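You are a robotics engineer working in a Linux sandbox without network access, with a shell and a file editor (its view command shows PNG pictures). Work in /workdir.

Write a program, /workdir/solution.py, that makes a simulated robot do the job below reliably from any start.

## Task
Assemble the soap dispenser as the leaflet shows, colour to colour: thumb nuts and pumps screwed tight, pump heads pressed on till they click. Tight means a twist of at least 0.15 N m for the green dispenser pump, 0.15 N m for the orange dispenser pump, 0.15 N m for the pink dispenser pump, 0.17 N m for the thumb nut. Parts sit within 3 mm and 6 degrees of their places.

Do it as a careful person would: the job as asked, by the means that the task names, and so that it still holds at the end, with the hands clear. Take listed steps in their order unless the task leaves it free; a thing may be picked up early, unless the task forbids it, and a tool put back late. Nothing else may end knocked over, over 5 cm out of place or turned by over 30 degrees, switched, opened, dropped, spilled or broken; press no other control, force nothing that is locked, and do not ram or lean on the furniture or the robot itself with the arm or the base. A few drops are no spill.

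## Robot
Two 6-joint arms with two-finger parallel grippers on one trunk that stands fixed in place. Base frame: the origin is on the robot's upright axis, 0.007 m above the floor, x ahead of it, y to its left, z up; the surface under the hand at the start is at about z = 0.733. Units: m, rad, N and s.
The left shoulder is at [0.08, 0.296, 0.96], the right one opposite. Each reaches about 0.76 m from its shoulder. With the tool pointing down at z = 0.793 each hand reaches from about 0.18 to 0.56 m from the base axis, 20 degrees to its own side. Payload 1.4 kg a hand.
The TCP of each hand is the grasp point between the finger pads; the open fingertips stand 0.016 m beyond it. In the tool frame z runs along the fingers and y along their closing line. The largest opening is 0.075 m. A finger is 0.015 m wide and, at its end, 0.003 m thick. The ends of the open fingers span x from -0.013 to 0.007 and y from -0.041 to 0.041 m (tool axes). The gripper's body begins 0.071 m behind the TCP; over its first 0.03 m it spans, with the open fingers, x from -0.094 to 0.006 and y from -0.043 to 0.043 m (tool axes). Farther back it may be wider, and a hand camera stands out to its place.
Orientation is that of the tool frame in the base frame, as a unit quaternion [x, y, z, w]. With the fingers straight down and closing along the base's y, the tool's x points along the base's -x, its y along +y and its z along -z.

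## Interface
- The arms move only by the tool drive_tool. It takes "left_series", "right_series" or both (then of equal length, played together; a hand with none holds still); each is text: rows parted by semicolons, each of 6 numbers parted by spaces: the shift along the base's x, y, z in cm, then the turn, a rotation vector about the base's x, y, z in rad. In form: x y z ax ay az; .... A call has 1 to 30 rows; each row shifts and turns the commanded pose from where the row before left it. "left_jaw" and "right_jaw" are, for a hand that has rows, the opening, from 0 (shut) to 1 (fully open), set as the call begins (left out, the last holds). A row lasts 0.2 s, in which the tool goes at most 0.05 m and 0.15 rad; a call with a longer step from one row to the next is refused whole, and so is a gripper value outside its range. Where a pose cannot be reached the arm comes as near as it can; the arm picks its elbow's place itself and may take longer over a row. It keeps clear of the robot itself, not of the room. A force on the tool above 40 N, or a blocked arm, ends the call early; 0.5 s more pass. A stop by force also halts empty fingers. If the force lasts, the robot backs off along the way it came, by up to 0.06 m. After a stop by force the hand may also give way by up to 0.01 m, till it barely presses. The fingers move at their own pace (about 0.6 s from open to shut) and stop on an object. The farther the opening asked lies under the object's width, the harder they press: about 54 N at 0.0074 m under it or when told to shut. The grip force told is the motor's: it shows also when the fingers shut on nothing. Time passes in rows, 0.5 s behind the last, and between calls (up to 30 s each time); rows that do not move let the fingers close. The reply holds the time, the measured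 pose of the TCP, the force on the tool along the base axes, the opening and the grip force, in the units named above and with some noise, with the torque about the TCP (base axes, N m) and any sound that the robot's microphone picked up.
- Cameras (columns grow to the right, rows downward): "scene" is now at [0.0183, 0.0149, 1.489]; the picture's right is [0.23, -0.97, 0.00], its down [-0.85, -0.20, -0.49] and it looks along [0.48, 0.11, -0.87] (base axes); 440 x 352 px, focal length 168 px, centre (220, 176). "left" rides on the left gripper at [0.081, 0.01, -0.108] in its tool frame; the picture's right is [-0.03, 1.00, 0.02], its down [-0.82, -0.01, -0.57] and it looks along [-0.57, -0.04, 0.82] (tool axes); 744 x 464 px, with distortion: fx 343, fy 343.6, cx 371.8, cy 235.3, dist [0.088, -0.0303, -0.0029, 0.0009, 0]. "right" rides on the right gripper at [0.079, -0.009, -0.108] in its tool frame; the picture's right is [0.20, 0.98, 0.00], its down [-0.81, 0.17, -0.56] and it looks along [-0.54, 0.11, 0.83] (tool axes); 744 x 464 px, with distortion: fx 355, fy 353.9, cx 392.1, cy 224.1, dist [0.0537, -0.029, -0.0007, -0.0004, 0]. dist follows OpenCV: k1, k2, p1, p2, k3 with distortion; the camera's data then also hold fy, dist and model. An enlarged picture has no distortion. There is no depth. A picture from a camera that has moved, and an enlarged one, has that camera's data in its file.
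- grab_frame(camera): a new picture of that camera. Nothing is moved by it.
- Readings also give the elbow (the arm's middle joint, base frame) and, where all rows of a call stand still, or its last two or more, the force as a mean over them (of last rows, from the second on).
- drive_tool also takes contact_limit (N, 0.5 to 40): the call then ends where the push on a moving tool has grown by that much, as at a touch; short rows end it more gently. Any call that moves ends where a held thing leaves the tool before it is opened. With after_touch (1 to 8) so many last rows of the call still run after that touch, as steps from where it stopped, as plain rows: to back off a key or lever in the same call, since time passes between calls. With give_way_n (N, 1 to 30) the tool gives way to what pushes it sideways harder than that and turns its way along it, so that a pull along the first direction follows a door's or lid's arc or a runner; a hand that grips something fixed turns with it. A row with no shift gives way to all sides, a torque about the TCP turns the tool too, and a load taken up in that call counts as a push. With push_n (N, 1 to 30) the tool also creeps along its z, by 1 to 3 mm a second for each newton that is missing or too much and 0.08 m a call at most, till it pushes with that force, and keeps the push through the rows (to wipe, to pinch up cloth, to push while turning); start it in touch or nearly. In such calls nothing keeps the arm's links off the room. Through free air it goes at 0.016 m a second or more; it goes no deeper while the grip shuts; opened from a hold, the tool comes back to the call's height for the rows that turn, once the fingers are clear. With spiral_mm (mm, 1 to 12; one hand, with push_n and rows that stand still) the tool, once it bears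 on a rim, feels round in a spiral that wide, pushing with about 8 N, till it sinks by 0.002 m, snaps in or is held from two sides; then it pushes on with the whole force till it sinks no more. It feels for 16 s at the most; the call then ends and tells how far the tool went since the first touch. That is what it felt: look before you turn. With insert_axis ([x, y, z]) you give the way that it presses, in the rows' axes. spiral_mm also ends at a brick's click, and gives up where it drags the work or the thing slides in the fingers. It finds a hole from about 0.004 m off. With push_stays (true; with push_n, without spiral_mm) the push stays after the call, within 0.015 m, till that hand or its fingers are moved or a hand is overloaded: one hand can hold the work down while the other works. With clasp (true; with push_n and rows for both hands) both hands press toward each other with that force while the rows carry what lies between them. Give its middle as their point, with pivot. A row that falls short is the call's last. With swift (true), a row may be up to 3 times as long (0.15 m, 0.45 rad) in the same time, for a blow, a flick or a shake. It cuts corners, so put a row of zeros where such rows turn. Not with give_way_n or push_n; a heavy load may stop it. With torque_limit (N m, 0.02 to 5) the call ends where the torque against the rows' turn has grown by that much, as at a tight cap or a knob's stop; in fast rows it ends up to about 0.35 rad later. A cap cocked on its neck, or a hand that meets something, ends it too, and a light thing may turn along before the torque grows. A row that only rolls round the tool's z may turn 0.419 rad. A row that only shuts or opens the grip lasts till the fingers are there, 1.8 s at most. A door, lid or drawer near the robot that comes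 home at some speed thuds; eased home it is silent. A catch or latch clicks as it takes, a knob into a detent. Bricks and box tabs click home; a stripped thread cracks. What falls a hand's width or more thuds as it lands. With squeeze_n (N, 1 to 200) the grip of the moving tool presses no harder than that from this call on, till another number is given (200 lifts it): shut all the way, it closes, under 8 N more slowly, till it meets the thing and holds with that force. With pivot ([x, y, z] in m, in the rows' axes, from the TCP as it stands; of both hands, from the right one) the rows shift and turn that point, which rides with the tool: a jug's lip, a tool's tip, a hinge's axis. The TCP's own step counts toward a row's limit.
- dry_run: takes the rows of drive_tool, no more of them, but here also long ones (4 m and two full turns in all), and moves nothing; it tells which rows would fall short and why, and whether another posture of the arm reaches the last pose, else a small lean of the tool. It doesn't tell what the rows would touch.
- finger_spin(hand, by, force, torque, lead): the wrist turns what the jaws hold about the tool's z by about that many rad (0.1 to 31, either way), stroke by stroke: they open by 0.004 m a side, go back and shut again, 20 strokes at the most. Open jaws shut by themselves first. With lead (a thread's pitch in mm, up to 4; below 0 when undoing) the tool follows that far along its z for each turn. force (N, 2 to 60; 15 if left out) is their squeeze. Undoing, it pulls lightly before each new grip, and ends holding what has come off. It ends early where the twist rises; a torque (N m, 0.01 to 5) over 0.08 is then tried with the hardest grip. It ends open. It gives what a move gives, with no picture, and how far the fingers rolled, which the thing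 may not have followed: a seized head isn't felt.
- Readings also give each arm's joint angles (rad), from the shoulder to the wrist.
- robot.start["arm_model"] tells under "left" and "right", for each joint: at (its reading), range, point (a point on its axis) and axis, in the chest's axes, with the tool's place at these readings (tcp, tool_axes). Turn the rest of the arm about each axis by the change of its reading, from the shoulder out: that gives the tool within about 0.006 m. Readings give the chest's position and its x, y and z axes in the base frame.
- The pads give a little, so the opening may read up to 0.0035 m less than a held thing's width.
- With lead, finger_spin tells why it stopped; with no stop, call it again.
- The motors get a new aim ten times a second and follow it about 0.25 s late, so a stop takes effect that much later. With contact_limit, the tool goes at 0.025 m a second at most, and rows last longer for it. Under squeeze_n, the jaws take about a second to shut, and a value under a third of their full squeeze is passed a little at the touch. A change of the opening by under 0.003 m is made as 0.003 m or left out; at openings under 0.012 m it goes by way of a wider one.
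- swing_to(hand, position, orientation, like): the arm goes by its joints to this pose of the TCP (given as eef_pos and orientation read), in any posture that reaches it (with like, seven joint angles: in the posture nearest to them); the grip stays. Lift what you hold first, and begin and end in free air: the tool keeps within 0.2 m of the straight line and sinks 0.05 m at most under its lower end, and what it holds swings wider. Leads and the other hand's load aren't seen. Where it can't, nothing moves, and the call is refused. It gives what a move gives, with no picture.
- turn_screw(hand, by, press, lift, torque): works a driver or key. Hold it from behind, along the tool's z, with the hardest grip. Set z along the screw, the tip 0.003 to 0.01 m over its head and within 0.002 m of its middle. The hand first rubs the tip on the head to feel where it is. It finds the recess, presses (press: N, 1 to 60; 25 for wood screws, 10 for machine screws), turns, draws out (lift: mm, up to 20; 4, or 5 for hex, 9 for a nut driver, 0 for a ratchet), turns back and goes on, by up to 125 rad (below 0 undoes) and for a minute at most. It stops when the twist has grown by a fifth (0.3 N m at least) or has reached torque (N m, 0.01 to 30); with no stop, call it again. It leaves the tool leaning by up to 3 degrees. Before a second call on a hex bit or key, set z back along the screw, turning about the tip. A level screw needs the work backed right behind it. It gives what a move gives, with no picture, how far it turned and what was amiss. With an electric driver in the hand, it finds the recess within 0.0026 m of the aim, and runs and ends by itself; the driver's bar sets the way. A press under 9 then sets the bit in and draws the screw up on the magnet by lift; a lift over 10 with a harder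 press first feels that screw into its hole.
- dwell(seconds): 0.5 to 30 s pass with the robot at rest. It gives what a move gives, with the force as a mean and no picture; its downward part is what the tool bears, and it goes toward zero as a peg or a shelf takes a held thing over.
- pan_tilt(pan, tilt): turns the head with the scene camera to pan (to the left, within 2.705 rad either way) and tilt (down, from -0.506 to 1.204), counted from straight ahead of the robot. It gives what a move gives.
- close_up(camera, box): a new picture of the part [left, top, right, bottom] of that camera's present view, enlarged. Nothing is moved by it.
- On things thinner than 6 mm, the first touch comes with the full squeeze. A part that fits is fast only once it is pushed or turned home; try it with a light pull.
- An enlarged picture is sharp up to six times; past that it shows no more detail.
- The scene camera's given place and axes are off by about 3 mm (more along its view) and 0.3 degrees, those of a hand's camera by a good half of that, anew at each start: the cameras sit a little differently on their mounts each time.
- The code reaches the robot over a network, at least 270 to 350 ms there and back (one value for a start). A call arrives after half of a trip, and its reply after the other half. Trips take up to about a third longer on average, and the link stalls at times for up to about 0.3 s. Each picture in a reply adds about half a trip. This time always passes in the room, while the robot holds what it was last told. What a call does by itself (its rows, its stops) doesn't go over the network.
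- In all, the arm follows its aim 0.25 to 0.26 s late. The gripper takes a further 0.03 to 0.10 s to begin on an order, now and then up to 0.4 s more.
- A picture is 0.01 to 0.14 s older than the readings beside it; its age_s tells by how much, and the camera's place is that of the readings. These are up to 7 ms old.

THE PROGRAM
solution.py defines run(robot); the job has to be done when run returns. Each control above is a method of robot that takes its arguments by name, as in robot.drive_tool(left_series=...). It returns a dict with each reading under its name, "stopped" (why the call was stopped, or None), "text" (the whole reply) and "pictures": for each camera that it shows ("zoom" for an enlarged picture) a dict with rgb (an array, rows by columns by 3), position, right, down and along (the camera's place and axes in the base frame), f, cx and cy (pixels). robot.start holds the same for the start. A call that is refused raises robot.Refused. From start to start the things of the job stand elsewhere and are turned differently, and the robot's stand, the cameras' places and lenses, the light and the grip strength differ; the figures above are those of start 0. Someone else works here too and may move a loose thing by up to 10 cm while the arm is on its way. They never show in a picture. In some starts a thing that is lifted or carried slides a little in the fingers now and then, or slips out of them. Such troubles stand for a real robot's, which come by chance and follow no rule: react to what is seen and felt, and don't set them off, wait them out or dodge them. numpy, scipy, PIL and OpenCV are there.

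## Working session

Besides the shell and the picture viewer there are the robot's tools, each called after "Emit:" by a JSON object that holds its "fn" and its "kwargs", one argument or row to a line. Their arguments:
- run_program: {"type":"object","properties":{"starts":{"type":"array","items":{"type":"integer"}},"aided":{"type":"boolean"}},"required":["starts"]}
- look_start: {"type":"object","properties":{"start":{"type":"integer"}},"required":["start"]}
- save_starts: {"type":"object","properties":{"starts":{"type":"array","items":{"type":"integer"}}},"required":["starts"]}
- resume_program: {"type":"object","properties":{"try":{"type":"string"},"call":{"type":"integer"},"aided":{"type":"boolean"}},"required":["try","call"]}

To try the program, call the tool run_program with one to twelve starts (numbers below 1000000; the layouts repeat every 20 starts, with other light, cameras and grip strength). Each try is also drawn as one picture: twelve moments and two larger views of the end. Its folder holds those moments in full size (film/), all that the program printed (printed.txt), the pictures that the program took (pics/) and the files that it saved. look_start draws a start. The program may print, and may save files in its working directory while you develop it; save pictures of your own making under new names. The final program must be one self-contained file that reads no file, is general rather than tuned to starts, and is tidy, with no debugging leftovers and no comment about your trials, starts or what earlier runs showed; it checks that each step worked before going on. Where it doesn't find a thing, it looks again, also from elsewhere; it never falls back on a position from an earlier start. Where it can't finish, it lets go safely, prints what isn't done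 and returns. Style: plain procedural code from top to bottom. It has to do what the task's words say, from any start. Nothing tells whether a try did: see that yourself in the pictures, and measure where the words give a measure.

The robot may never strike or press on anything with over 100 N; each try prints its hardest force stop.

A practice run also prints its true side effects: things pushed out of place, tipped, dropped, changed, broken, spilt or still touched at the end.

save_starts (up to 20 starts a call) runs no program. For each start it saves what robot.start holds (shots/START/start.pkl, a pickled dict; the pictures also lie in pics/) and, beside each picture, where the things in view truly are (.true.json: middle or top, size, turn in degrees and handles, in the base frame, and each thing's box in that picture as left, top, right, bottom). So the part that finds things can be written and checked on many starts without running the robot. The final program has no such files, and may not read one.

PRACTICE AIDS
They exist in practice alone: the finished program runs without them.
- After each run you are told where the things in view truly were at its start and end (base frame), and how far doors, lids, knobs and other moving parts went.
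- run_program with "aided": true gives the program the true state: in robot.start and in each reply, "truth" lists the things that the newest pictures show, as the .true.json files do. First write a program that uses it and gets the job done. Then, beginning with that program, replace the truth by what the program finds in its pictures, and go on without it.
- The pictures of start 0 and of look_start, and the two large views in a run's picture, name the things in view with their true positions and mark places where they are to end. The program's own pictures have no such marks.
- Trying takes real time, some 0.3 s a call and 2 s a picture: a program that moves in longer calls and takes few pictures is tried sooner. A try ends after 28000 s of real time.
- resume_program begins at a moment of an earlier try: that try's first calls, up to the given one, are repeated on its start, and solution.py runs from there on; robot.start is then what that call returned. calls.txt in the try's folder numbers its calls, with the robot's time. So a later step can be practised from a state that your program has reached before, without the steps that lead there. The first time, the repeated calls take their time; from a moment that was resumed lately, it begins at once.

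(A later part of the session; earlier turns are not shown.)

```bash
cd /workdir; ls; ls runs; wc -l src/*.py exp/*.py; cat exp/e5.py
```

```text
exp
pics
runs
shots
solution.py
src
start0
tools
002_start0
003_start0
005_start0
006_start0
006_start14
006_start18
006_start2
007_start18
007_start2
008_start0
009_start0
010_start0
011_start0
011_start11
012_start0
013_start11
014_start0
014_start11
014_start16
  134 src/a_kin.py
  106 src/b_model.py
  245 src/c_vis.py
  455 src/d_arm.py
  193 src/e_plan.py
  122 src/g_hand.py
   40 exp/dev0.py
   57 exp/dev1.py
   34 exp/e1.py
   61 exp/e2.py
   52 exp/e3.py
   14 exp/e4.py
   71 exp/e5.py
   29 exp/e6.py
 1613 total

def get(name): return [p for p in WORLD['parts'] if p['name']==name][0]
def bring(robot,part,seat,rise):
    for i in range(3):
        h,G,w,P,last=plan_move(part,[seat],rise,0)
        trace('do',part['name'],h,last,'lean',np.degrees(np.arctan2(-G[2,0],-G[2,2])))
        assert pick_up(robot,h,part,G,w)
        assert travel(robot,h,solve(h,holding_at(h,shifted(P,UP*(rise if last else LIFT))))[0])
        check_in_hand(robot,h)
        if last: return h,P
        slide(robot,h,holding_at(h,shifted(P,-UP*.002)),.004);part['T']=P;let_go(robot,h)
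def after(robot,h,part):
    b=part['T'];fit=align(hand_views(robot,h,part)[-1:],bodies(),[index_of(part)],[part],middle_of(part),spread([.0007,.0007,.002],[.5,.5,2]));trace('seen',part,fit,gap(b,part['T']))
def look(robot,h,part): hand_picture(robot,h,middle_of(part),2.5);trace('now',truth_of(part))
def hold(h,part): part['in_hand']=inv(tool(h))@part['T'];ARM[h]['held']=part
def screw_test(robot,h,part,P,seat,pitch,n):
    A=ARM[h];look(robot,h,part)
    swing(robot,h,tool(h),P,-.3,4,.13);show(h,part,P,'first');look(robot,h,part)
    z=part['T'][2,3]-seat[2,3];part['T']=shifted(seat,UP*z);let_go(robot,h);after(robot,h,part);z=part['T'][2,3]-seat[2,3]
    h2,G,w,sweep=plan_strokes(part,seat,.012);trace('sweep',h2,np.degrees(sweep),'lean',np.degrees(np.arctan2(-G[2,0],-G[2,2])))
    if h2!=h: park(robot,h);h=h2;A=ARM[h]
    T=shifted(seat,UP*z)@G;set_jaw(robot,h,w+JAW_ROOM);assert travel(robot,h,solve(h,hovering(T))[0]);after(robot,h,part)
    slide(robot,h,T@pose([0,0,-.022]));slide(robot,h,T,.005)
    for i in range(n):
        trace('at',fg(gap(T,tool(h))));settle(robot,h,T,.0025,upright=1)
        set_jaw(robot,h,0,squeeze_n=32);part['T']=shifted(seat,UP*z);hold(h,part);T1=tool(h)
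        ok=swing(robot,h,T1,seat,-sweep,2,torque_limit=.2);show(h,part,seat,'turn');look(robot,h,part)
        done=(-rotvec(part['T'][:3,:3])[2]+.5)%(2*np.pi)-.5
        if not ok:
            set_jaw(robot,h,0,squeeze_n=200);q=joints(h);T1=tool(h);free=False
            for M in (.15,.3,.45,.6,.8,1.,1.3,1.6,2):
                push(robot,h,q,torque=-M);drive(robot,h,[A['aim']]*3);show(h,part,seat,'M %.2f'%M);look(robot,h,part)
                if -gap(T1,tool(h))[5]>.6: free=M<.5;break
            push(robot,h,joints(h))
            if not free: break
            done=(-rotvec(part['T'][:3,:3])[2]+.5)%(2*np.pi)-.5
        z=max(z-pitch*done/6.28,0);T=shifted(seat,UP*z)@G
        A['held']=None;set_jaw(robot,h,w+JAW_ROOM);swing(robot,h,swung(T,seat,-done),seat,done)
    part['T']=seat;let_go(robot,h);set_jaw(robot,h,.05,squeeze_n=200);after(robot,h,part)
def run(robot):
    robot=Spy(robot);world_from_truth(robot);wake(robot)
    nuts=abs(WORLD['base'][0,3]+.33)<.0 or [t for t in robot.start['truth'] if t['name']=='dispenser holder'][0]['centre'][0]>.53
    park(robot,'left')
    for h in HANDS[::-1]:
        calibrate(robot,h)
        if h=='right': park(robot,h)
    C=('green','orange','pink')
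    for i,c in enumerate(C):
        if nuts and i<2 or i==0: continue
        part=get(c+' bottle');h,P=bring(robot,part,pose(kit([i*66-66,0,3.5])),.034)
        assert lower_onto(robot,h,P,kit(20),0,np.zeros((1,3)));slide(robot,h,holding_at(h,shifted(P,-UP*.003)),.004);let_go(robot,h);part.update(T=P,landmark=True)
    part=get('bar');h,P=bring(robot,part,pose(kit([0,0,83.8])),.032)
    assert lower_onto(robot,h,P,kit(18),0,kit([[-120,0,0],[120,0,0]]));slide(robot,h,holding_at(h,shifted(P,-UP*.003)),.004);let_go(robot,h);part.update(T=P,landmark=True);after(robot,h,part)
    save_state('bar')
    if nuts:
        seat=pose(kit([120,0,91.7]));part=max([p for p in WORLD['parts'] if p['kind']=='nut'],key=lambda p:p['T'][0,3]);h,P=bring(robot,part,seat,.022)
        assert lower_onto(robot,h,P,kit(10),kit(5.8),np.zeros((1,3)));save_state('nut')
        screw_test(robot,h,part,P,seat,.001,32);save_state('nut2');return
    for i,c in ((2,'pink'),(1,'orange')):
        seat=pose(kit([i*66-66,0,93]));part=get(c+' pump');h,P=bring(robot,part,seat,.066)
        assert lower_onto(robot,h,P,kit(51),kit(20),kit([[0,0,-43]]))
        slide(robot,h,holding_at(h,shifted(P,UP*.02)))
        lower_onto(robot,h,P,kit(7),kit(4.5),np.zeros((1,3)));push(robot,h,joints(h),-4*UP);show(h,part,P,'pushed');save_state('pump'+c)
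        screw_test(robot,h,part,P,seat,.002,12);save_state('pumped'+c)
        seat=pose(part['T'][:3,3]+kit([0,0,23]));part=get(c+' head');h,P=bring(robot,part,seat,.024)
        lower_onto(robot,h,P,kit(12),kit(8),np.zeros((1,3)));look(robot,h,part);save_state('head'+c)
        for F in (3,8,14,20,26,31):
            if F<9: q=joints(h)
            push(robot,h,q,-F*UP);show(h,part,P,'press %d'%F);look(robot,h,part)
            if 'click' in ARM[h]['said']: break
        push(robot,h,joints(h),rows=5);show(h,part,P,'eased');push(robot,h,joints(h),4*UP);show(h,part,P,'pulled');look(robot,h,part);push(robot,h,joints(h),-UP);let_go(robot,h);after(robot,h,part);save_state('headed'+c)
```

```bash
cd /workdir; cat src/g_hand.py; cat exp/dev1.py
```

```text
# ---------------------------------------------------------------- handling parts

def resting_doubt(part, shift, turn):
    """How a part that lies still may be off from where it is thought to be."""
    level = min(np.abs(P[2, :3] - part["T"][2, :3]).max() for P in resting_poses(part)) < 0.03
    return spread([shift, shift, 0.0003 if level else 0.001], [0.1, 0.1, turn] if level else [turn] * 3)


def held_doubt(hand, shift, turn):
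    """How a held part may have slid or swung between the pads."""
    R, part = tool(hand)[:3, :3], ARM[hand]["held"]
    root = np.kron(np.eye(2), R) @ spread([shift, 0.0005, shift], [0.7, turn, 0.7])
    return np.c_[root, np.r_[0, 0, 0, part["T"][:3, 2] * np.radians(turn) * (part["kind"] in ("bottle", "head"))]]


def hand_views(robot, hand, part):
    """A whole picture, which also tells where the hand is, and an enlarged one of a small part."""
    views = [locate_hand(robot, hand, part)]
    uv = project(views[0], apply(part["T"], part["outline"]))[0]
    zoom = min(np.min(ARM[hand]["frame"] / (np.ptp(uv, axis=0) + 90)), 3.5)
    if zoom > 1.5:
        views.append(hand_picture(robot, hand, apply(part["T"], part["outline"].mean(0)), zoom))
    return views


def check_in_hand(robot, hand):
    part = ARM[hand]["held"]
    views = hand_views(robot, hand, part)
    before = part["in_hand"]
    fit = align(views[-1:], bodies(), [index_of(part)], [part], tool(hand)[:3, 3], held_doubt(hand, 0.0012, 2.5))
    part["in_hand"] = inv(tool(hand)) @ part["T"]
    trace("held", part, fit, gap(before, part["in_hand"]))


def pick_up(robot, hand, part, G, width):
    arm = ARM[hand]
    park(robot, other_hand(hand))
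    set_jaw(robot, hand, width + 0.03)
    if not travel(robot, hand, solve(hand, hovering(part["T"] @ G))[0]):
        return False
    for back in (0.022, 0):
        before = part["T"]
        fit = align(hand_views(robot, hand, part)[-1:], bodies(), [index_of(part)], [part], middle_of(part),
                    resting_doubt(part, 0.002, 2 * (part["kind"] not in ("nut", "pump")) + 0.01))
        trace("seen", part, fit, gap(before, part["T"]))
        slide(robot, hand, part["T"] @ G @ pose([0, 0, -back]), 0.005, width + JAW_ROOM)
    T = part["T"] @ G
    trace("slid", fg(gap(T, tool(hand))))
    settle(robot, hand, T, 0.0012, upright=1)
    set_jaw(robot, hand, 0)
    trace("grip", arm["opening"] * 1000, width * 1000, fg(gap(T, tool(hand))))
    H = inv(tool(hand)) @ part["T"]
    part.update(in_hand=shifted(H, [0, -apply(H, G[:3, 3])[1], 0]), landmark=False)
    arm["held"] = part
    slide(robot, hand, shifted(tool(hand), UP * lift_from(part, part["T"])))
    check_in_hand(robot, hand)
    return True


def holding_at(hand, P):
    return P @ inv(ARM[hand]["held"]["in_hand"])


def let_go(robot, hand):
    arm = ARM[hand]
    arm["held"] = None
    drive(robot, hand, [joints(hand) + arm["bias"]])
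    set_jaw(robot, hand, arm["opening"] + JAW_ROOM)
    T = tool(hand)
    slide(robot, hand, T @ pose([0, 0, -0.026]))
    slide(robot, hand, hovering(T), 0.012)


def shake(robot, hand, T):
    """Circle a little round a pose, so that a chamfer can draw the held part in."""
    angles = np.linspace(0, 2.5 * np.pi, 8)
    circle = [shifted(T, r * np.array([np.cos(a), np.sin(a), 0])) for a, r in zip(angles, [0.002] * 7 + [0])]
    drive(robot, hand, led(hand, solve(hand, np.array(circle))[0]))


def lower_onto(robot, hand, P, rim, rest, points):
    """Lower the held part toward its seat P till it has passed the rim, feeling round where it catches.

    rim and rest are heights over the seat; points, in the part's frame, have to meet their counterparts."""
    part, inside = ARM[hand]["held"], max(rest, rim - 0.01)
    for attempt in range(9):
        aim = shifted(P, 0.0011 * np.sqrt(attempt) * np.array([np.cos(2.4 * attempt), np.sin(2.4 * attempt), 0]))
        above = shifted(aim, (rim + 0.006) * UP)
        slide(robot, hand, holding_at(hand, above), 0.004)
        if attempt % 2 == 0:
            check_in_hand(robot, hand)
        settle(robot, hand, holding_at(hand, above), points=apply(above, points), upright=0.2)
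        for extra in (0.002, 0.006):
            T = holding_at(hand, shifted(aim, (inside - extra) * UP))
            slide(robot, hand, T, 0.003) if extra < 0.004 else shake(robot, hand, T)
            show(hand, part, P, "lower %d" % attempt)
            off = apply(part["T"], points) - apply(P, points)
            if off[:, 2].max() < (rim + inside) / 2 and np.linalg.norm(off[:, :2], axis=1).max() < 0.004:
                return True
    return False


def push(robot, hand, q, force=(0, 0, 0), torque=0.0, rows=3):
    """Ramp up to a force and a twist about the vertical on something that holds the joints near q."""
    aim = q + ARM[hand]["bias"] + strain(hand, q, force, torque * UP)
    return drive(robot, hand, np.linspace(ARM[hand]["aim"], aim, rows + 1)[1:])


def swung(T, P, angle):
    """A pose carried round the upright axis of P."""
    return P @ spin(angle) @ inv(P) @ T


def swing(robot, hand, T, P, angle, force=0.0, step=0.25, **options):
    """Carry the tool from pose T round the axis of P, bearing down with a force."""
    turns = np.linspace(0, angle, int(abs(angle) / step) + 2)[1:]
    path, room = solve(hand, np.array([swung(T, P, a) for a in turns]))
    path = path[np.minimum.accumulate(room) > -0.03]
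    aims = [aim + strain(hand, q, -force * UP) for aim, q in zip(led(hand, path), path)]
    return len(path) > 0 and drive(robot, hand, aims, swift=True, **options)

import pickle, time
LOG=[];T0=time.time();TR=open('trace.txt','w') if __name__ not in('dv','__main__x') else None
STD=('clock','left_','right_','chest','head pan','left joints allow','right joints allow')
def fm(a,n=1): return np.array2string(np.round(np.asarray(a,float),n),separator=' ',suppress_small=True,max_line_width=300).replace('  ',' ').replace('  ',' ')
def fg(d): return fm(d[:3]*1000)+fm(np.degrees(d[3:]))
def trace(what,*a):
    if TR is None: return print(what,*a) if what=='plan' else None
    if what=='drive':
        h,r=a;A=ARM[h];LOG.append((h,A['aim'],A['q'],A['wrench'],r['clock']))
        x=[l for l in r['text'].split('\n') if not l.startswith(STD)]
        if not x: return
        s='SAID '+' | '.join(x)
    elif what=='locate': s='locate %s n=%d found=%.2f far=%.1f %s'%(a[0],a[1]['count'],a[1]['found'],a[1]['far'],fg(a[2]))
    elif what in('held','seen'): s='%s %s n=%d found=%.2f sc=%.2f %s at %s %s'%(what,a[0]['name'],a[1]['count'],a[1]['found'],a[1]['score'],fg(a[2]),mine(a[0]),truth_of(a[0]))
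    elif what=='settle': s='settle %s %d %.2f'%(a[0],a[1],a[2]*1000)
    else: s=what+' '+' '.join(fm(x,2) if isinstance(x,(np.ndarray,float,np.floating)) else str(x) for x in a)
    TR.write('%d %.0f/%.0f %s\n'%(ROB['n'],ROB['clock'],time.time()-T0,s));TR.flush()
ROB={'n':0,'clock':0,'truth':{}}
class Spy:
    def __init__(s,r): s.r=r;s.start=r.start;s.Refused=r.Refused
    def __getattr__(s,k):
        def f(**kw):
            ROB['n']+=1;r=getattr(s.r,k)(**kw);ROB['clock']=r.get('clock',ROB['clock']);ROB['last']=r if 'left_grip_force' in r else ROB.get('last')
            if r.get('truth'): ROB['truth']=r['truth']
            return r
        return f
def mine(p):
    o=p['outline'];c=(o.min(0)+o.max(0))/2+(p['kind']=='nut')*kit([0,0,1.3]);T=p['T']
    return '%s yaw %.0f tilt %.1f'%(fm(apply(T,c)*1e3),np.degrees(np.arctan2(T[1,0],T[0,0])),np.degrees(np.arccos(np.clip(T[2,2],-1,1))))
def truth_of(part):
    """true middle (world mm), yaw, tilt"""
    L=[t for t in ROB['truth'] if t['name'].split()[-1]==part['kind'] and (part['paint'] not in COLOURS or t['name'].startswith(COLOURS[part['paint']]))]
    if not L: return 'no truth'
    t=min(L,key=lambda t:np.linalg.norm(apply(WORLD['true'],t['centre'])-part['T'][:3,3]))
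    return 'TRUE %s yaw %.0f tilt %d'%(fm(apply(WORLD['true'],t['centre'])*1000),np.degrees(wrap(np.radians(t['yaw'])+np.arctan2(WORLD['true'][1,0],WORLD['true'][0,0]))),t['tilt'])
def world_from_truth(robot):
    L=robot.start['truth'];tr={t['name']:t for t in L}
    b=tr['dispenser board'];hd=tr['dispenser holder']
    M=inv(pose(hd['centre'][:2]+[hd['foot_top_z'][0]],rot(UP*np.radians(b['yaw']))))
    WORLD.update(size=b['size'][0]/.578,base=M,true=M,eye=M@view_of(robot.start['pictures']['scene'])['T'])
    WORLD['board']=dict(T=np.eye(4),shape=board_shape((GREEN,ORANGE,PINK)),landmark=True)
    WORLD['leaflet']=dict(T=pose([0,.14,-.012],rot([-.5,0,0])),shape=np.array([box(ANY,(-.35,.35),(0,.1),(0,.3))]))
    for t in L:
        kind=t['name'].split()[-1]
        if kind not in('bottle','bar','nut','pump','head'): continue
        T=pose(t['centre'][:2]+[t['foot_top_z'][0]+(kit(43.7) if kind=='pump' else 0)],rot(UP*np.radians(t['yaw'])))
        if kind=='head': T=T@pose(kit([0,8.5,0]))
        paint={v:k for k,v in COLOURS.items()}.get(t['name'].split()[0],ANY)
        WORLD['parts'].append(dict(new_part(kind,paint),T=M@T))
def save_state(tag):
    pickle.dump((WORLD,ARM,CALIBRATION,ROB['n']),open('state_%s.pkl'%tag,'wb'));pickle.dump(LOG,open('log.pkl','wb'));trace('STATE',tag)
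def load_state(f):
    W,A,C,n=pickle.load(open(f,'rb'));WORLD.update(W);ARM.update(A);CALIBRATION.update(C);ROB['n']=n
def show(hand,part,P,tag):
    A=ARM[hand];R=WORLD['base'][:3,:3];F=R@A['wrench'][:3];M=R@A['wrench'][3:]+np.cross(tool(hand)[:3,3]-P[:3,3],F)
    trace(tag,fg(gap(P,part['T'])),'F',fm(F),fm(M,2),'dq',fm((A['aim']-A['q']-A['bias'])*1e3,0),'open %.1f'%(A['opening']*1e3),'grip',ROB['last'][hand+'_grip_force'])
```

```bash
cd /workdir; cat src/d_arm.py
```

```text
# ---------------------------------------------------------------- where the hands truly are

# Per arm: joint offsets, sag per N m, the mount's nudge, the camera's nudge, passing joint errors. Last: the scale.
ERRORS = {"left": slice(0, 30), "right": slice(30, 60)}
PASSING = np.radians([0.06, 0.05, 0.05, 0.06, 0.06, 0.06])
ARM_DOUBT = np.r_[np.radians([0.8, 0.8, 1, 3, 2.5, 3]), np.radians([0.001, 0.03, 0.05, 0.12, 0.25, 0.001]),
                  0.012, 0.008, 0.005, np.radians([0.4, 0.4, 0.4]), [0.0018] * 3, np.radians([0.2] * 3), PASSING]
ARM_GUESS = np.r_[np.zeros(6), np.radians([0, 0.035, 0.02, 0.33, 0.45, 0]), 0, 0, 0, 0, -0.011, 0, np.zeros(12)]
PLAY = np.radians([0.13, 0.03, 0.0, 0.02, 0.10, 0.03])
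FRICTION = np.array([0.007, 0.013, 0.011, 0.011, 0.009, 0.006])
STIFFNESS = np.array([80.0, 80, 80, 10, 10, 10])
FULL_OPENING = 0.075
CALIBRATION = {}
ARM = {"left": {}, "right": {}}


def weight_torques(hand, q):
    places, axes, T = chain(hand, q)
    middles = [places[..., 1:3, :].mean(-2), places[..., 2:4, :].mean(-2), places[..., 3:5, :].mean(-2), places[..., 4, :],
               T[..., :3, 3] + T[..., :3, :3] @ [-0.04, 0, -0.09]]
    torques = np.zeros(np.shape(q))
    for link, (mass, middle) in enumerate(zip((1.3, 1.0, 0.45, 0.4, 0.75), middles), 2):
        lever = middle[..., None, :] - places[..., :link, :]
        torques[..., :link] += (np.cross(lever, -9.81 * mass * UP) * axes[..., :link, :]).sum(-1)
    return torques


def joint_errors(hand, q, x):
    e = x[ERRORS[hand]]
    return e[:6] + e[6:12] * weight_torques(hand, q) + e[24:]


def mounting(hand, x):
    return WORLD["base"] @ nudged(pose(ARM_BASE[hand]), x[ERRORS[hand]][12:18]) @ pose(-ARM_BASE[hand])


def rescaled(T, factor):
    """Poses moved away from the head camera, whose pictures leave the kit's distance open."""
    T = np.array(T)
    T[..., :3, 3] = WORLD["eye"][:3, 3] + (T[..., :3, 3] - WORLD["eye"][:3, 3]) * factor
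    return T


def true_tool(hand, q, x=None):
    x = CALIBRATION["x"] if x is None else x
    return rescaled(mounting(hand, x) @ fk(hand, q + joint_errors(hand, q, x)), 1 + x[-1])


def solve(hand, T):
    """Motor angles that truly bring the tool to world poses, and their room to the limits."""
    x = CALIBRATION["x"]
    q, room = ik(hand, inv(mounting(hand, x)) @ rescaled(T, 1 / (1 + x[-1])))
    q = q - joint_errors(hand, q, x)
    return q, np.minimum(room + 0.02, np.minimum(q - JOINT_LOW, JOINT_HIGH - q).min(-1))


def joints(hand):
    return ARM[hand]["q"] + ARM[hand]["play"]


def tool(hand):
    return true_tool(hand, joints(hand))


def true_camera(hand, x):
    mount = nudged(ARM[hand]["mount"], x[ERRORS[hand]][18:24])
    return true_tool(hand, joints(hand), x) @ pose(mount[:3, 3] * (1 + x[-1]), mount[:3, :3])


def take_readings(reply):
    for hand, arm in ARM.items():
        q = (np.delete(reply[hand + "_joint angles"], 2) - JOINT_ZERO) * JOINT_SIGN[hand]
        T = pose(reply[hand + "_eef_pos"], Rotation.from_quat(reply[hand + "_orientation"]).as_matrix())
        weights = np.array([6, 6, 6, 1, 1, 1])
        A = np.r_[jacobian(hand, q) * weights[:, None], np.eye(6)]
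        q = q + np.linalg.lstsq(A, np.r_[gap(fk(hand, q), T) * weights, np.zeros(6)], rcond=None)[0]
        moved = q - arm.get("q", q)
        arm.update(q=q, moved=moved, play=np.clip(arm["play"] - moved, -PLAY, PLAY), travel=arm["travel"] + np.abs(moved),
                   opening=reply[hand + "_opening"], wrench=np.r_[reply[hand + "_ft_force"], reply[hand + "_moment"]])
        carry(hand)


def carry(hand):
    part = ARM[hand]["held"]
    if part is not None:
        part["T"] = tool(hand) @ part["in_hand"]


def wake(robot):
    CALIBRATION.update(x=np.r_[ARM_GUESS, ARM_GUESS, 0.0], cover=np.diag(np.r_[ARM_DOUBT, ARM_DOUBT, 0.015] ** 2))
    for arm in ARM.values():
        arm.clear()
        arm.update(play=np.zeros(6), travel=np.zeros(6), held=None, bias=np.zeros(6), trips=0)
    take_readings(robot.start)
    for hand, arm in ARM.items():
        arm.update(aim=arm["q"], jaw=FULL_OPENING, frame=robot.start["pictures"][hand]["rgb"].shape[1::-1],
                   lens=view_of(robot.start["pictures"][hand]))
        arm["mount"] = inv(fk(hand, arm["q"])) @ arm["lens"]["T"]


def hide_own_hand(view, hand):
    half, T = ARM[hand]["opening"] / 2 - 0.0015, tool(hand)
    finger = np.array([[8, 0, 18], [-6, 0, 18], [8, 6, 18], [-6, 6, 18], [8, 0, -70], [-70, 0, -42], [-96, 0, -70],
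                       [8, 33, -45], [8, 33, -70], [-96, 33, -45]]) / 1000 + [0, half, 0]
    palm = np.array([[x, y, z] for x in (8, -96) for y in (-60, 60) for z in (-57, -85)]) / 1000
    for corners in (finger, finger * [1, -1, 1], palm):
        hull = cv2.convexHull(np.clip(project(view, apply(T, corners))[0], -2e4, 2e4).astype(np.int32))
        cv2.fillConvexPoly(view["hidden"], hull, 1)


def zoom_box(frame, middle, zoom):
    half = np.array(frame) / zoom / 2
    middle = np.clip(middle, half, frame - half)
    return [float(v) for v in np.r_[middle - half, middle + half]]


def hand_picture(robot, hand, at=None, zoom=1.0):
    arm, T = ARM[hand], true_camera(hand, CALIBRATION["x"])
    middle = np.zeros(2) if at is None else project(dict(arm["lens"], T=T), at)[0]
    reply = robot.close_up(camera=hand, box=zoom_box(arm["frame"], middle, zoom))
    view = view_of(reply["pictures"]["zoom"])
    view["T"] = T
    hide_own_hand(view, hand)
    return view


def locate_hand(robot, hand, doubtful=None):
    """Take a picture, find the hand camera's true pose from it and improve the arm's calibration."""
    arm, x, cover = ARM[hand], CALIBRATION["x"], CALIBRATION["cover"]
    passing = np.arange(len(x))[ERRORS[hand]][24:]
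    kept = np.ones(len(x))
    kept[passing] = np.exp(-arm["travel"] / 0.15 - 0.02)
    x, cover = x * kept, cover * np.outer(kept, kept)
    cover[passing, passing] += (1 - kept[passing] ** 2) * PASSING ** 2
    CALIBRATION.update(x=x, cover=cover)
    arm["travel"] = np.zeros(6)
    carry(hand)
    view = hand_picture(robot, hand)
    expected = view["T"]
    J = np.zeros((6, len(x)))
    for i in np.r_[ERRORS[hand], len(x) - 1]:
        J[:, i] = gap(expected, true_camera(hand, x + 1e-5 * np.eye(len(x))[i])) / 1e-5
    prior = 1.5 * J @ cover @ J.T + spread(0.001, 0.25) ** 2
    steady = [i for i, b in enumerate(bodies()) if b is not doubtful and b is not arm["held"] and b["landmark"]]
    fit = align([view], bodies(), steady, [view], expected[:3, 3], np.linalg.cholesky(prior))
    view["located"] = fit["count"] > 60 and fit["found"] > 0.42 and fit["far"] < 6
    trace("locate", hand, fit, gap(expected, view["T"]))
    if view["located"]:
        known = np.linalg.inv(fit["cover"])
        gained = known - np.linalg.inv(prior)
        blunt = np.linalg.inv(np.eye(6) + gained @ spread(0.00012, 0.03) ** 2)
        cover = np.linalg.inv(np.linalg.inv(cover) + J.T @ blunt @ gained @ J)
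        CALIBRATION.update(x=x + cover @ J.T @ blunt @ known @ gap(expected, view["T"]), cover=(cover + cover.T) / 2)
    view["T"] = true_camera(hand, CALIBRATION["x"])
    carry(hand)
    return view


# ---------------------------------------------------------------- keeping clear

def finger_balls():
    balls = []
    for z in (14.5, 10, 4, -3, -12, -22, -35, -52):
        radius = min(2.5 + 0.27 * (16 - z) + 0.0022 * (16 - z) ** 2, 28) / 2
        back = np.interp(-z, (-16, 0, 20, 37, 50), (-4, -19, -35, -55, -95)) + radius
        balls += [[x, radius, z, radius] for x in np.linspace(back, 6.5 - radius, 4)]
    return np.array(balls) / 1000


TRUNK = np.array([box(ANY, (-0.2, 0.156), (-0.5, 0.5), (0.81, 0.848)), rod(ANY, 0, 0, (0, 1.6), 0.06)]
                 + [rod(ANY, *ARM_BASE[h][:2], (0.84, 1.1), 0.058) for h in HANDS])
FINGER_BALLS = finger_balls()
PALM_BALLS = np.array([[x, y, -73, 15] for x in (-81, -57, -32, -8) for y in (-30, 0, 30)] + [[-82, 0, -95, 18]]
                      + [[-44, 0, z, 32] for z in (-100, -125, -150, -172)]) / 1000


def hand_balls(hand, opening):
    """Balls (x, y, z, radius) that fill the hand and its camera, in the tool frame."""
    mount = ARM[hand]["mount"]
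    case = mount[:3, 3] - 0.02 * mount[:3, 2]
    stalk = np.c_[np.linspace([-0.01, 0, case[2]], case, 8), [0.007] * 7 + [0.019]]
    finger = FINGER_BALLS + [0, opening / 2, 0, 0]
    return np.r_[finger, finger * [1, -1, 1, 1], PALM_BALLS, stalk]


def part_balls(part):
    """Balls that fill a part, in its own frame."""
    balls = []
    for kind, _, *numbers in part["shape"]:
        middle, half = np.array(numbers[:3]), np.array(numbers[3:6])
        radius = min(half.min(), 0.012)
        if kind != HOLE and radius > 0.001:
            counts = np.ceil(half / max(radius, 0.007) - 0.01).astype(int)
            grid = np.meshgrid(*[np.linspace(radius - h, h - radius, n) for h, n in zip(half, counts)])
            balls += [[*(middle + p), radius] for p in np.stack(grid, -1).reshape(-1, 3)]
    return np.array(balls)


def arm_balls(hand, q, opening, load=None):
    """World places (batch, ball, 3) and radii of the balls that fill an arm and its load."""
    own = hand_balls(hand, opening)
    if load is not None:
        extra = part_balls(load)
        own = np.r_[own, np.c_[apply(load["in_hand"], extra[:, :3]), extra[:, 3]]]
    x = CALIBRATION["x"]
    places, axes, T = chain(hand, q + joint_errors(hand, q, x))
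    limbs = [places[:, 4] + 0.055 * axes[:, 4], places[:, 3:5].mean(1) + 0.03 * axes[:, 4]]
    limbs += [places[:, 3] + (places[:, 2] - places[:, 3]) * t for t in np.linspace(0, 1, 6)]
    points = np.concatenate([own[:, :3] @ T[:, :3, :3].transpose(0, 2, 1) + T[:, None, :3, 3], np.stack(limbs, 1)], 1)
    eye = WORLD["eye"][:3, 3]
    return eye + (apply(mounting(hand, x), points) - eye) * (1 + x[-1]), np.r_[own[:, 3], 0.042, 0.042, [0.05] * 6]


def furniture():
    """Coarse solids of the board's fittings, the desk, the walls, the leaflet and the robot's own deck."""
    rows = [box(ANY, span(0, 289), (-204, 94), (-40, 0)), box(ANY, span(0, 148), span(0, 41), (0, FLOOR_Z)),
            box(ANY, span(0, 93), span(0, 23), (0, 23.5)), box(ANY, (200, 240), (-170, 60), (0, RACK_Z))]
    rows += [rod(ANY, x, -160, (0, 7), 3.1) for x in (-120, -60, 0)]
    for s in (-1, 1):
        rows += [rod(ANY, s * POST_X, 0, (0, SHOULDER_Z), 6), rod(ANY, s * POST_X, 0, (0, STUD_Z), 3),
                 box(ANY, span(s * 97, 2.6), (-117, -73), (0, 12))]
    room = np.array([box(ANY, (-0.7, 0.7), (-0.24, 0.7), (-0.3, kit(DESK_Z))), box(ANY, (-1.2, -0.57), (-0.02, 1), (-1, 2)),
                     box(ANY, (-1.2, -0.61), (-0.12, 1), (-1, 2)), box(ANY, (0.58, 1), (-0.3, 1), (-1, 2)),
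                     box(ANY, (0.42, 1), (0.02, 1), (-1, 2))])
    return [{"T": np.eye(4), "shape": solids(rows)}, {"T": np.eye(4), "shape": room},
            {"T": WORLD["base"], "shape": TRUNK}, WORLD["leaflet"]]


def distances(things, points, radii, enough=0.03):
    """The least gap between each set of balls and the things, counted up to enough."""
    flat = points.reshape(-1, 3).T.astype(np.float32, order="C")
    radii = np.broadcast_to(radii, points.shape[:-1]).ravel().astype(np.float32)
    least = np.full(len(radii), enough, np.float32)
    low, high = (flat - radii).min(1, initial=9) - enough, (flat + radii).max(1, initial=-9) + enough
    for thing in things:
        shape, T = thing["shape"].astype(np.float32), thing["T"].astype(np.float32)
        middle, half = apply(T, shape[:, 2:5]), shape[:, 5:8] @ np.abs(T[:3, :3]).T
        close = ((middle + half > low) & (middle - half < high)).all(1)
        for i in np.flatnonzero(close & (shape[:, 0] != HOLE) & (shape[:, 5:7].min(1) > 0.001)):
            near = np.flatnonzero(flat[2] - radii < middle[i, 2] + half[i, 2] + enough)
            x, y, z = np.abs(T[:3, :3].T @ (flat[:, near] - middle[i, :, None].astype(np.float32)))
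            hx, hy, hz = shape[i, 5:8]
            a, b = (x - hx, y - hy) if shape[i, 0] == BOX else (np.hypot(x, y) - hx, -1)
            outside = np.sqrt(np.maximum(a, 0) ** 2 + np.maximum(b, 0) ** 2 + np.maximum(z - hz, 0) ** 2)
            inside = np.minimum(np.maximum(np.maximum(a, b), z - hz), 0)
            least[near] = np.minimum(least[near], outside + inside - radii[near])
    return least.reshape(points.shape[:-1]).min(-1)


def obstacles(*ignored):
    return furniture() + [p for p in bodies()[1:] if not any(p is other for other in ignored)]


def other_hand(hand):
    return HANDS[hand == "left"]


def trunk_room(hand, q):
    """The gap to the trunk as the robot's own guard reckons it, from the motors' angles."""
    balls, T = hand_balls(hand, FULL_OPENING), fk(hand, q)
    balls = balls[(balls[:, 3] > 0.012) | (balls[:, 2] > 0.012)]
    points = balls[:, :3] @ T[:, :3, :3].transpose(0, 2, 1) + T[:, None, :3, 3]
    return distances([{"T": np.eye(4), "shape": TRUNK}], points, balls[:, 3] + 0.014)


def clearance(hand, q, things):
    """Free room round the arm and its load at each set of joint angles, the other arm included."""
    arm, other = ARM[hand], other_hand(hand)
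    points, radii = arm_balls(hand, q, max(arm["opening"], arm["jaw"]), arm["held"])
    theirs, their_radii = arm_balls(other, joints(other)[None], ARM[other]["opening"])
    between = np.linalg.norm(points[:, ::-3, None] - theirs[0, ::-3], axis=-1) - radii[::-3, None] - their_radii[::-3]
    return np.min([distances(things, points, radii), between.min((1, 2)) - 0.02, trunk_room(hand, q)], 0)


LEVERS = np.array([0.55, 0.55, 0.4, 0.25, 0.2, 0.15])


def find_route(hand, goal):
    """Joint waypoints to the goal that keep clear of everything, or None."""
    start, things = joints(hand), obstacles(ARM[hand]["held"])
    ends = clearance(hand, np.array([start, goal]), things) - 0.002

    def length(a, b):
        return np.linalg.norm((a - b) * LEVERS, axis=-1)

    def free(a, b):
        q = np.linspace(a, b, int(length(a, b) / 0.012) + 2)
        wanted = np.minimum(np.minimum(ends[0] + 0.12 * length(q, start), ends[1] + 0.12 * length(q, goal)), 0.02)
        return (clearance(hand, q, things) >= wanted).all()

    def raised(q):
        T = true_tool(hand, q)
        inward = unit((apply(WORLD["base"], ARM_BASE[hand]) - T[:3, 3]) * [1, 1, 0])
        found, room = solve(hand, np.array([shifted(T, UP * up + inward * back) for up in (0.04, 0.08, 0.13, 0.19)
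                                            for back in (0, 0.04, 0.09)]))
        return [p for p in found[room > 0.03] if free(q, p)]

    if free(start, goal):
        return [goal]
    outs, ins = [start] + raised(start), [goal] + raised(goal)
    pairs = sorted(((a, b) for a in outs for b in ins), key=lambda p: length(start, p[0]) + length(*p) + length(p[1], goal))
    for a, b in pairs[:25] + pairs[25::4]:
        if free(a, b):
            return [a, b, goal]
    rng = np.random.default_rng(1)
    for attempt in range(150):
        a, b = outs[rng.integers(len(outs))], ins[rng.integers(len(ins))]
        via = a + (b - a) * rng.uniform(size=6)
        via[1:4] += (np.array([0.1, 0.0, 1.1]) - via[1:4]) * rng.uniform(0.2, 1) + rng.normal(size=3) * attempt / 500
        via = np.clip(via, JOINT_LOW + 0.05, JOINT_HIGH - 0.05)
        if free(a, via) and free(via, b):
            return [a, via, b, goal]
    return None


# ---------------------------------------------------------------- moving

def drive(robot, hand, aims, jaw=None, **options):
    """Send the motors through these joint aims, a row or more for each. False if the robot stopped early."""
    arm, rows = ARM[hand], []
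    for aim in aims:
        aim = np.clip(aim, np.maximum(JOINT_LOW, [-9, -9, -1.2, -9, -9, -9]) + 0.005, JOINT_HIGH - 0.005)
        count = 1
        while True:
            poses = fk(hand, np.linspace(arm["aim"], aim, count + 1))
            steps = np.array([gap(a, b) for a, b in zip(poses, poses[1:])])
            excess = max(np.linalg.norm(steps[:, :3], axis=1).max() / 0.035, np.linalg.norm(steps[:, 3:], axis=1).max() / 0.145,
                         np.abs(aim - arm["aim"]).max() / count / 0.2) / (2.5 if options.get("swift") else 1)
            if excess <= 1:
                break
            count = max(count + 1, int(count * excess))
        rows += ["%.4f %.4f %.4f %.6f %.6f %.6f" % (*(s[:3] * 100), *s[3:]) for s in steps]
        arm["aim"] = aim
    if jaw is not None:
        arm["jaw"] = float(np.clip(jaw, 0, FULL_OPENING))
        options[hand + "_jaw"] = arm["jaw"] / FULL_OPENING
    for first in range(0, len(rows), 30):
        reply = robot.drive_tool(**{hand + "_series": ";".join(rows[first:first + 30])}, **options)
        take_readings(reply)
        arm["said"] = reply["text"]
        trace("drive", hand, reply)
        if reply["stopped"] or "out of reach" in reply["text"]:
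            arm.update(aim=arm["q"], trips=arm["trips"] if reply["stopped"] else 0)
            return False
    return True


def led(hand, path):
    """Aims that take the joints along a path in spite of their friction and play."""
    aims, last = [], joints(hand)
    ahead = np.clip(ARM[hand]["aim"] - last - ARM[hand]["bias"], -0.5 * FRICTION, 0.5 * FRICTION)
    for q in path:
        moves = np.abs(q - last) * LEVERS > 0.0003
        ahead, last = np.where(moves, np.sign(q - last) * FRICTION, ahead), np.where(moves, q, last)
        aims.append(last + ahead + ARM[hand]["bias"])
    return aims


def settle(robot, hand, T, tolerance=0.0007, points=None, upright=0.4):
    """Ease the tool to a pose close by; the miss is judged at world points that ride with it."""
    arm = ARM[hand]
    points = T[None, :3, 3] if points is None else np.atleast_2d(points)
    way = np.zeros(6)

    def misses(q):
        now = true_tool(hand, q)
        off = (apply(now @ inv(T), points) - points) * [1, 1, upright]
        return np.r_[off.ravel() / np.sqrt(len(points)), 0.03 * gap(T, now)[3:]]

    for attempt in range(8):
        miss = misses(joints(hand))
        if np.linalg.norm(miss) < tolerance * (1 + attempt / 8):
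            break
        rates = np.array([misses(joints(hand) + 1e-4 * e) - miss for e in np.eye(6)]).T / 1e-4
        options = []
        for chosen in itertools.product((0, 1), repeat=6):
            A = rates * chosen
            step = np.linalg.solve(A.T @ A + 0.02 ** 2 * np.eye(6), -A.T @ miss)
            options.append((np.linalg.norm(miss + A @ step) + 0.0003 * LEVERS @ chosen, step))
        step = min(options[1:], key=lambda option: option[0])[1]
        ahead = arm["aim"] - joints(hand) - arm["bias"]
        fresh = np.maximum(np.minimum(ahead * np.sign(step), 1.3 * FRICTION), 0.8 * FRICTION) * np.sign(step)
        ahead = np.where(step * way > 0, ahead, np.where(step != 0, fresh, np.clip(ahead, -0.5 * FRICTION, 0.5 * FRICTION)))
        way = np.sign(step)
        drive(robot, hand, [joints(hand) + arm["bias"] + ahead + step])
    trace("settle", hand, attempt, np.linalg.norm(misses(joints(hand))))


def straight(A, B, step):
    d = gap(A, B)
    count = int(max(np.linalg.norm(d[:3]) / step, np.linalg.norm(d[3:]) / 0.1)) + 1
    return np.array([nudged(A, d * (i + 1) / count) for i in range(count)])


def slide(robot, hand, T, step=0.008, jaw=None):
    """Move the tool in a straight line, or as far along it as the arm reaches."""
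    path, room = solve(hand, straight(tool(hand), T, step))
    path = path[np.minimum.accumulate(room) > -0.1]
    return len(path) > 0 and drive(robot, hand, led(hand, path), jaw)


def travel(robot, hand, goal):
    """Take the arm to these joint angles through free air."""
    arm, route = ARM[hand], find_route(hand, goal)
    if route is None:
        return False
    for q in route:
        if np.abs(q - joints(hand)).max() > 0.004:
            ease = min(0.5, 0.008 / np.linalg.norm((q - joints(hand)) * LEVERS))
            path = [joints(hand) + (q - joints(hand)) * t for t in (ease, 1 - ease, 1)]
            if not drive(robot, hand, led(hand, path)):
                return False
            arm["trips"] += 1
            arm["bias"] += np.clip(q - joints(hand), -0.02, 0.02) * (np.abs(arm["moved"]) > 0.02) / min(arm["trips"] + 2, 10)
    return True


def set_jaw(robot, hand, opening, **options):
    drive(robot, hand, [ARM[hand]["aim"]], opening, **options)


def strain(hand, q, force=(0, 0, 0), torque=(0, 0, 0)):
    """How far the aims have to lie beyond the joints for the tool to exert this world force and torque."""
    R = WORLD["base"][:3, :3]
    return jacobian(hand, q).T @ np.r_[R.T @ force, R.T @ torque] / STIFFNESS


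def park(robot, hand):
    """Fold an arm back to its own side, out of the head camera's and the other arm's way."""
    side = 1 if hand == "left" else -1
    q = np.array([[side * turn, -0.3, 0.4, 1.3, 0, 0] for turn in np.arange(0.7, -0.2, -0.1)])
    room = distances(obstacles(ARM[hand]["held"]), *arm_balls(hand, q, FULL_OPENING), 0.06)
    goal = q[np.argmax(room >= room.max() - 0.003)]
    return np.abs(goal - joints(hand)).max() < 0.15 or travel(robot, hand, goal)


def calibrate(robot, hand):
    """Look at the holder from several postures till the arm's errors are known."""
    rng = np.random.default_rng(2)
    n = 1500
    q = rng.uniform([-1.2, -0.3, -0.7, 0.2, -0.8, -1.8], [1.2, 1.0, 0.8, 1.45, 0.8, 1.8], (n, 6))
    camera = true_tool(hand, q) @ ARM[hand]["mount"]
    sight = np.einsum("nji,nj->ni", camera[:, :3, :3], [0, -0.04, 0] - camera[:, :3, 3])
    q = q[(np.abs(sight[:, 0]) < 0.5 * sight[:, 2]) & (np.abs(sight[:, 1] / sight[:, 2] + 0.2) < 0.25) & (sight[:, 2] < 0.45)]
    q = q[distances(obstacles(), *arm_balls(hand, q, FULL_OPENING), 0.06) > 0.055]
    q = q[(true_tool(hand, q)[:, 2, 3] > 0.16) & (clearance(hand, q, []) > 0.025)]
    visited = [joints(hand)]
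    located = 0
    while located < 5 and len(visited) < 10 and len(q):
        visited.append(q[np.linalg.norm(q[:, None] - np.array(visited), axis=2).min(1).argmax()])
        if travel(robot, hand, visited[-1]):
            located += locate_hand(robot, hand)["located"]
    return located >= 3
```

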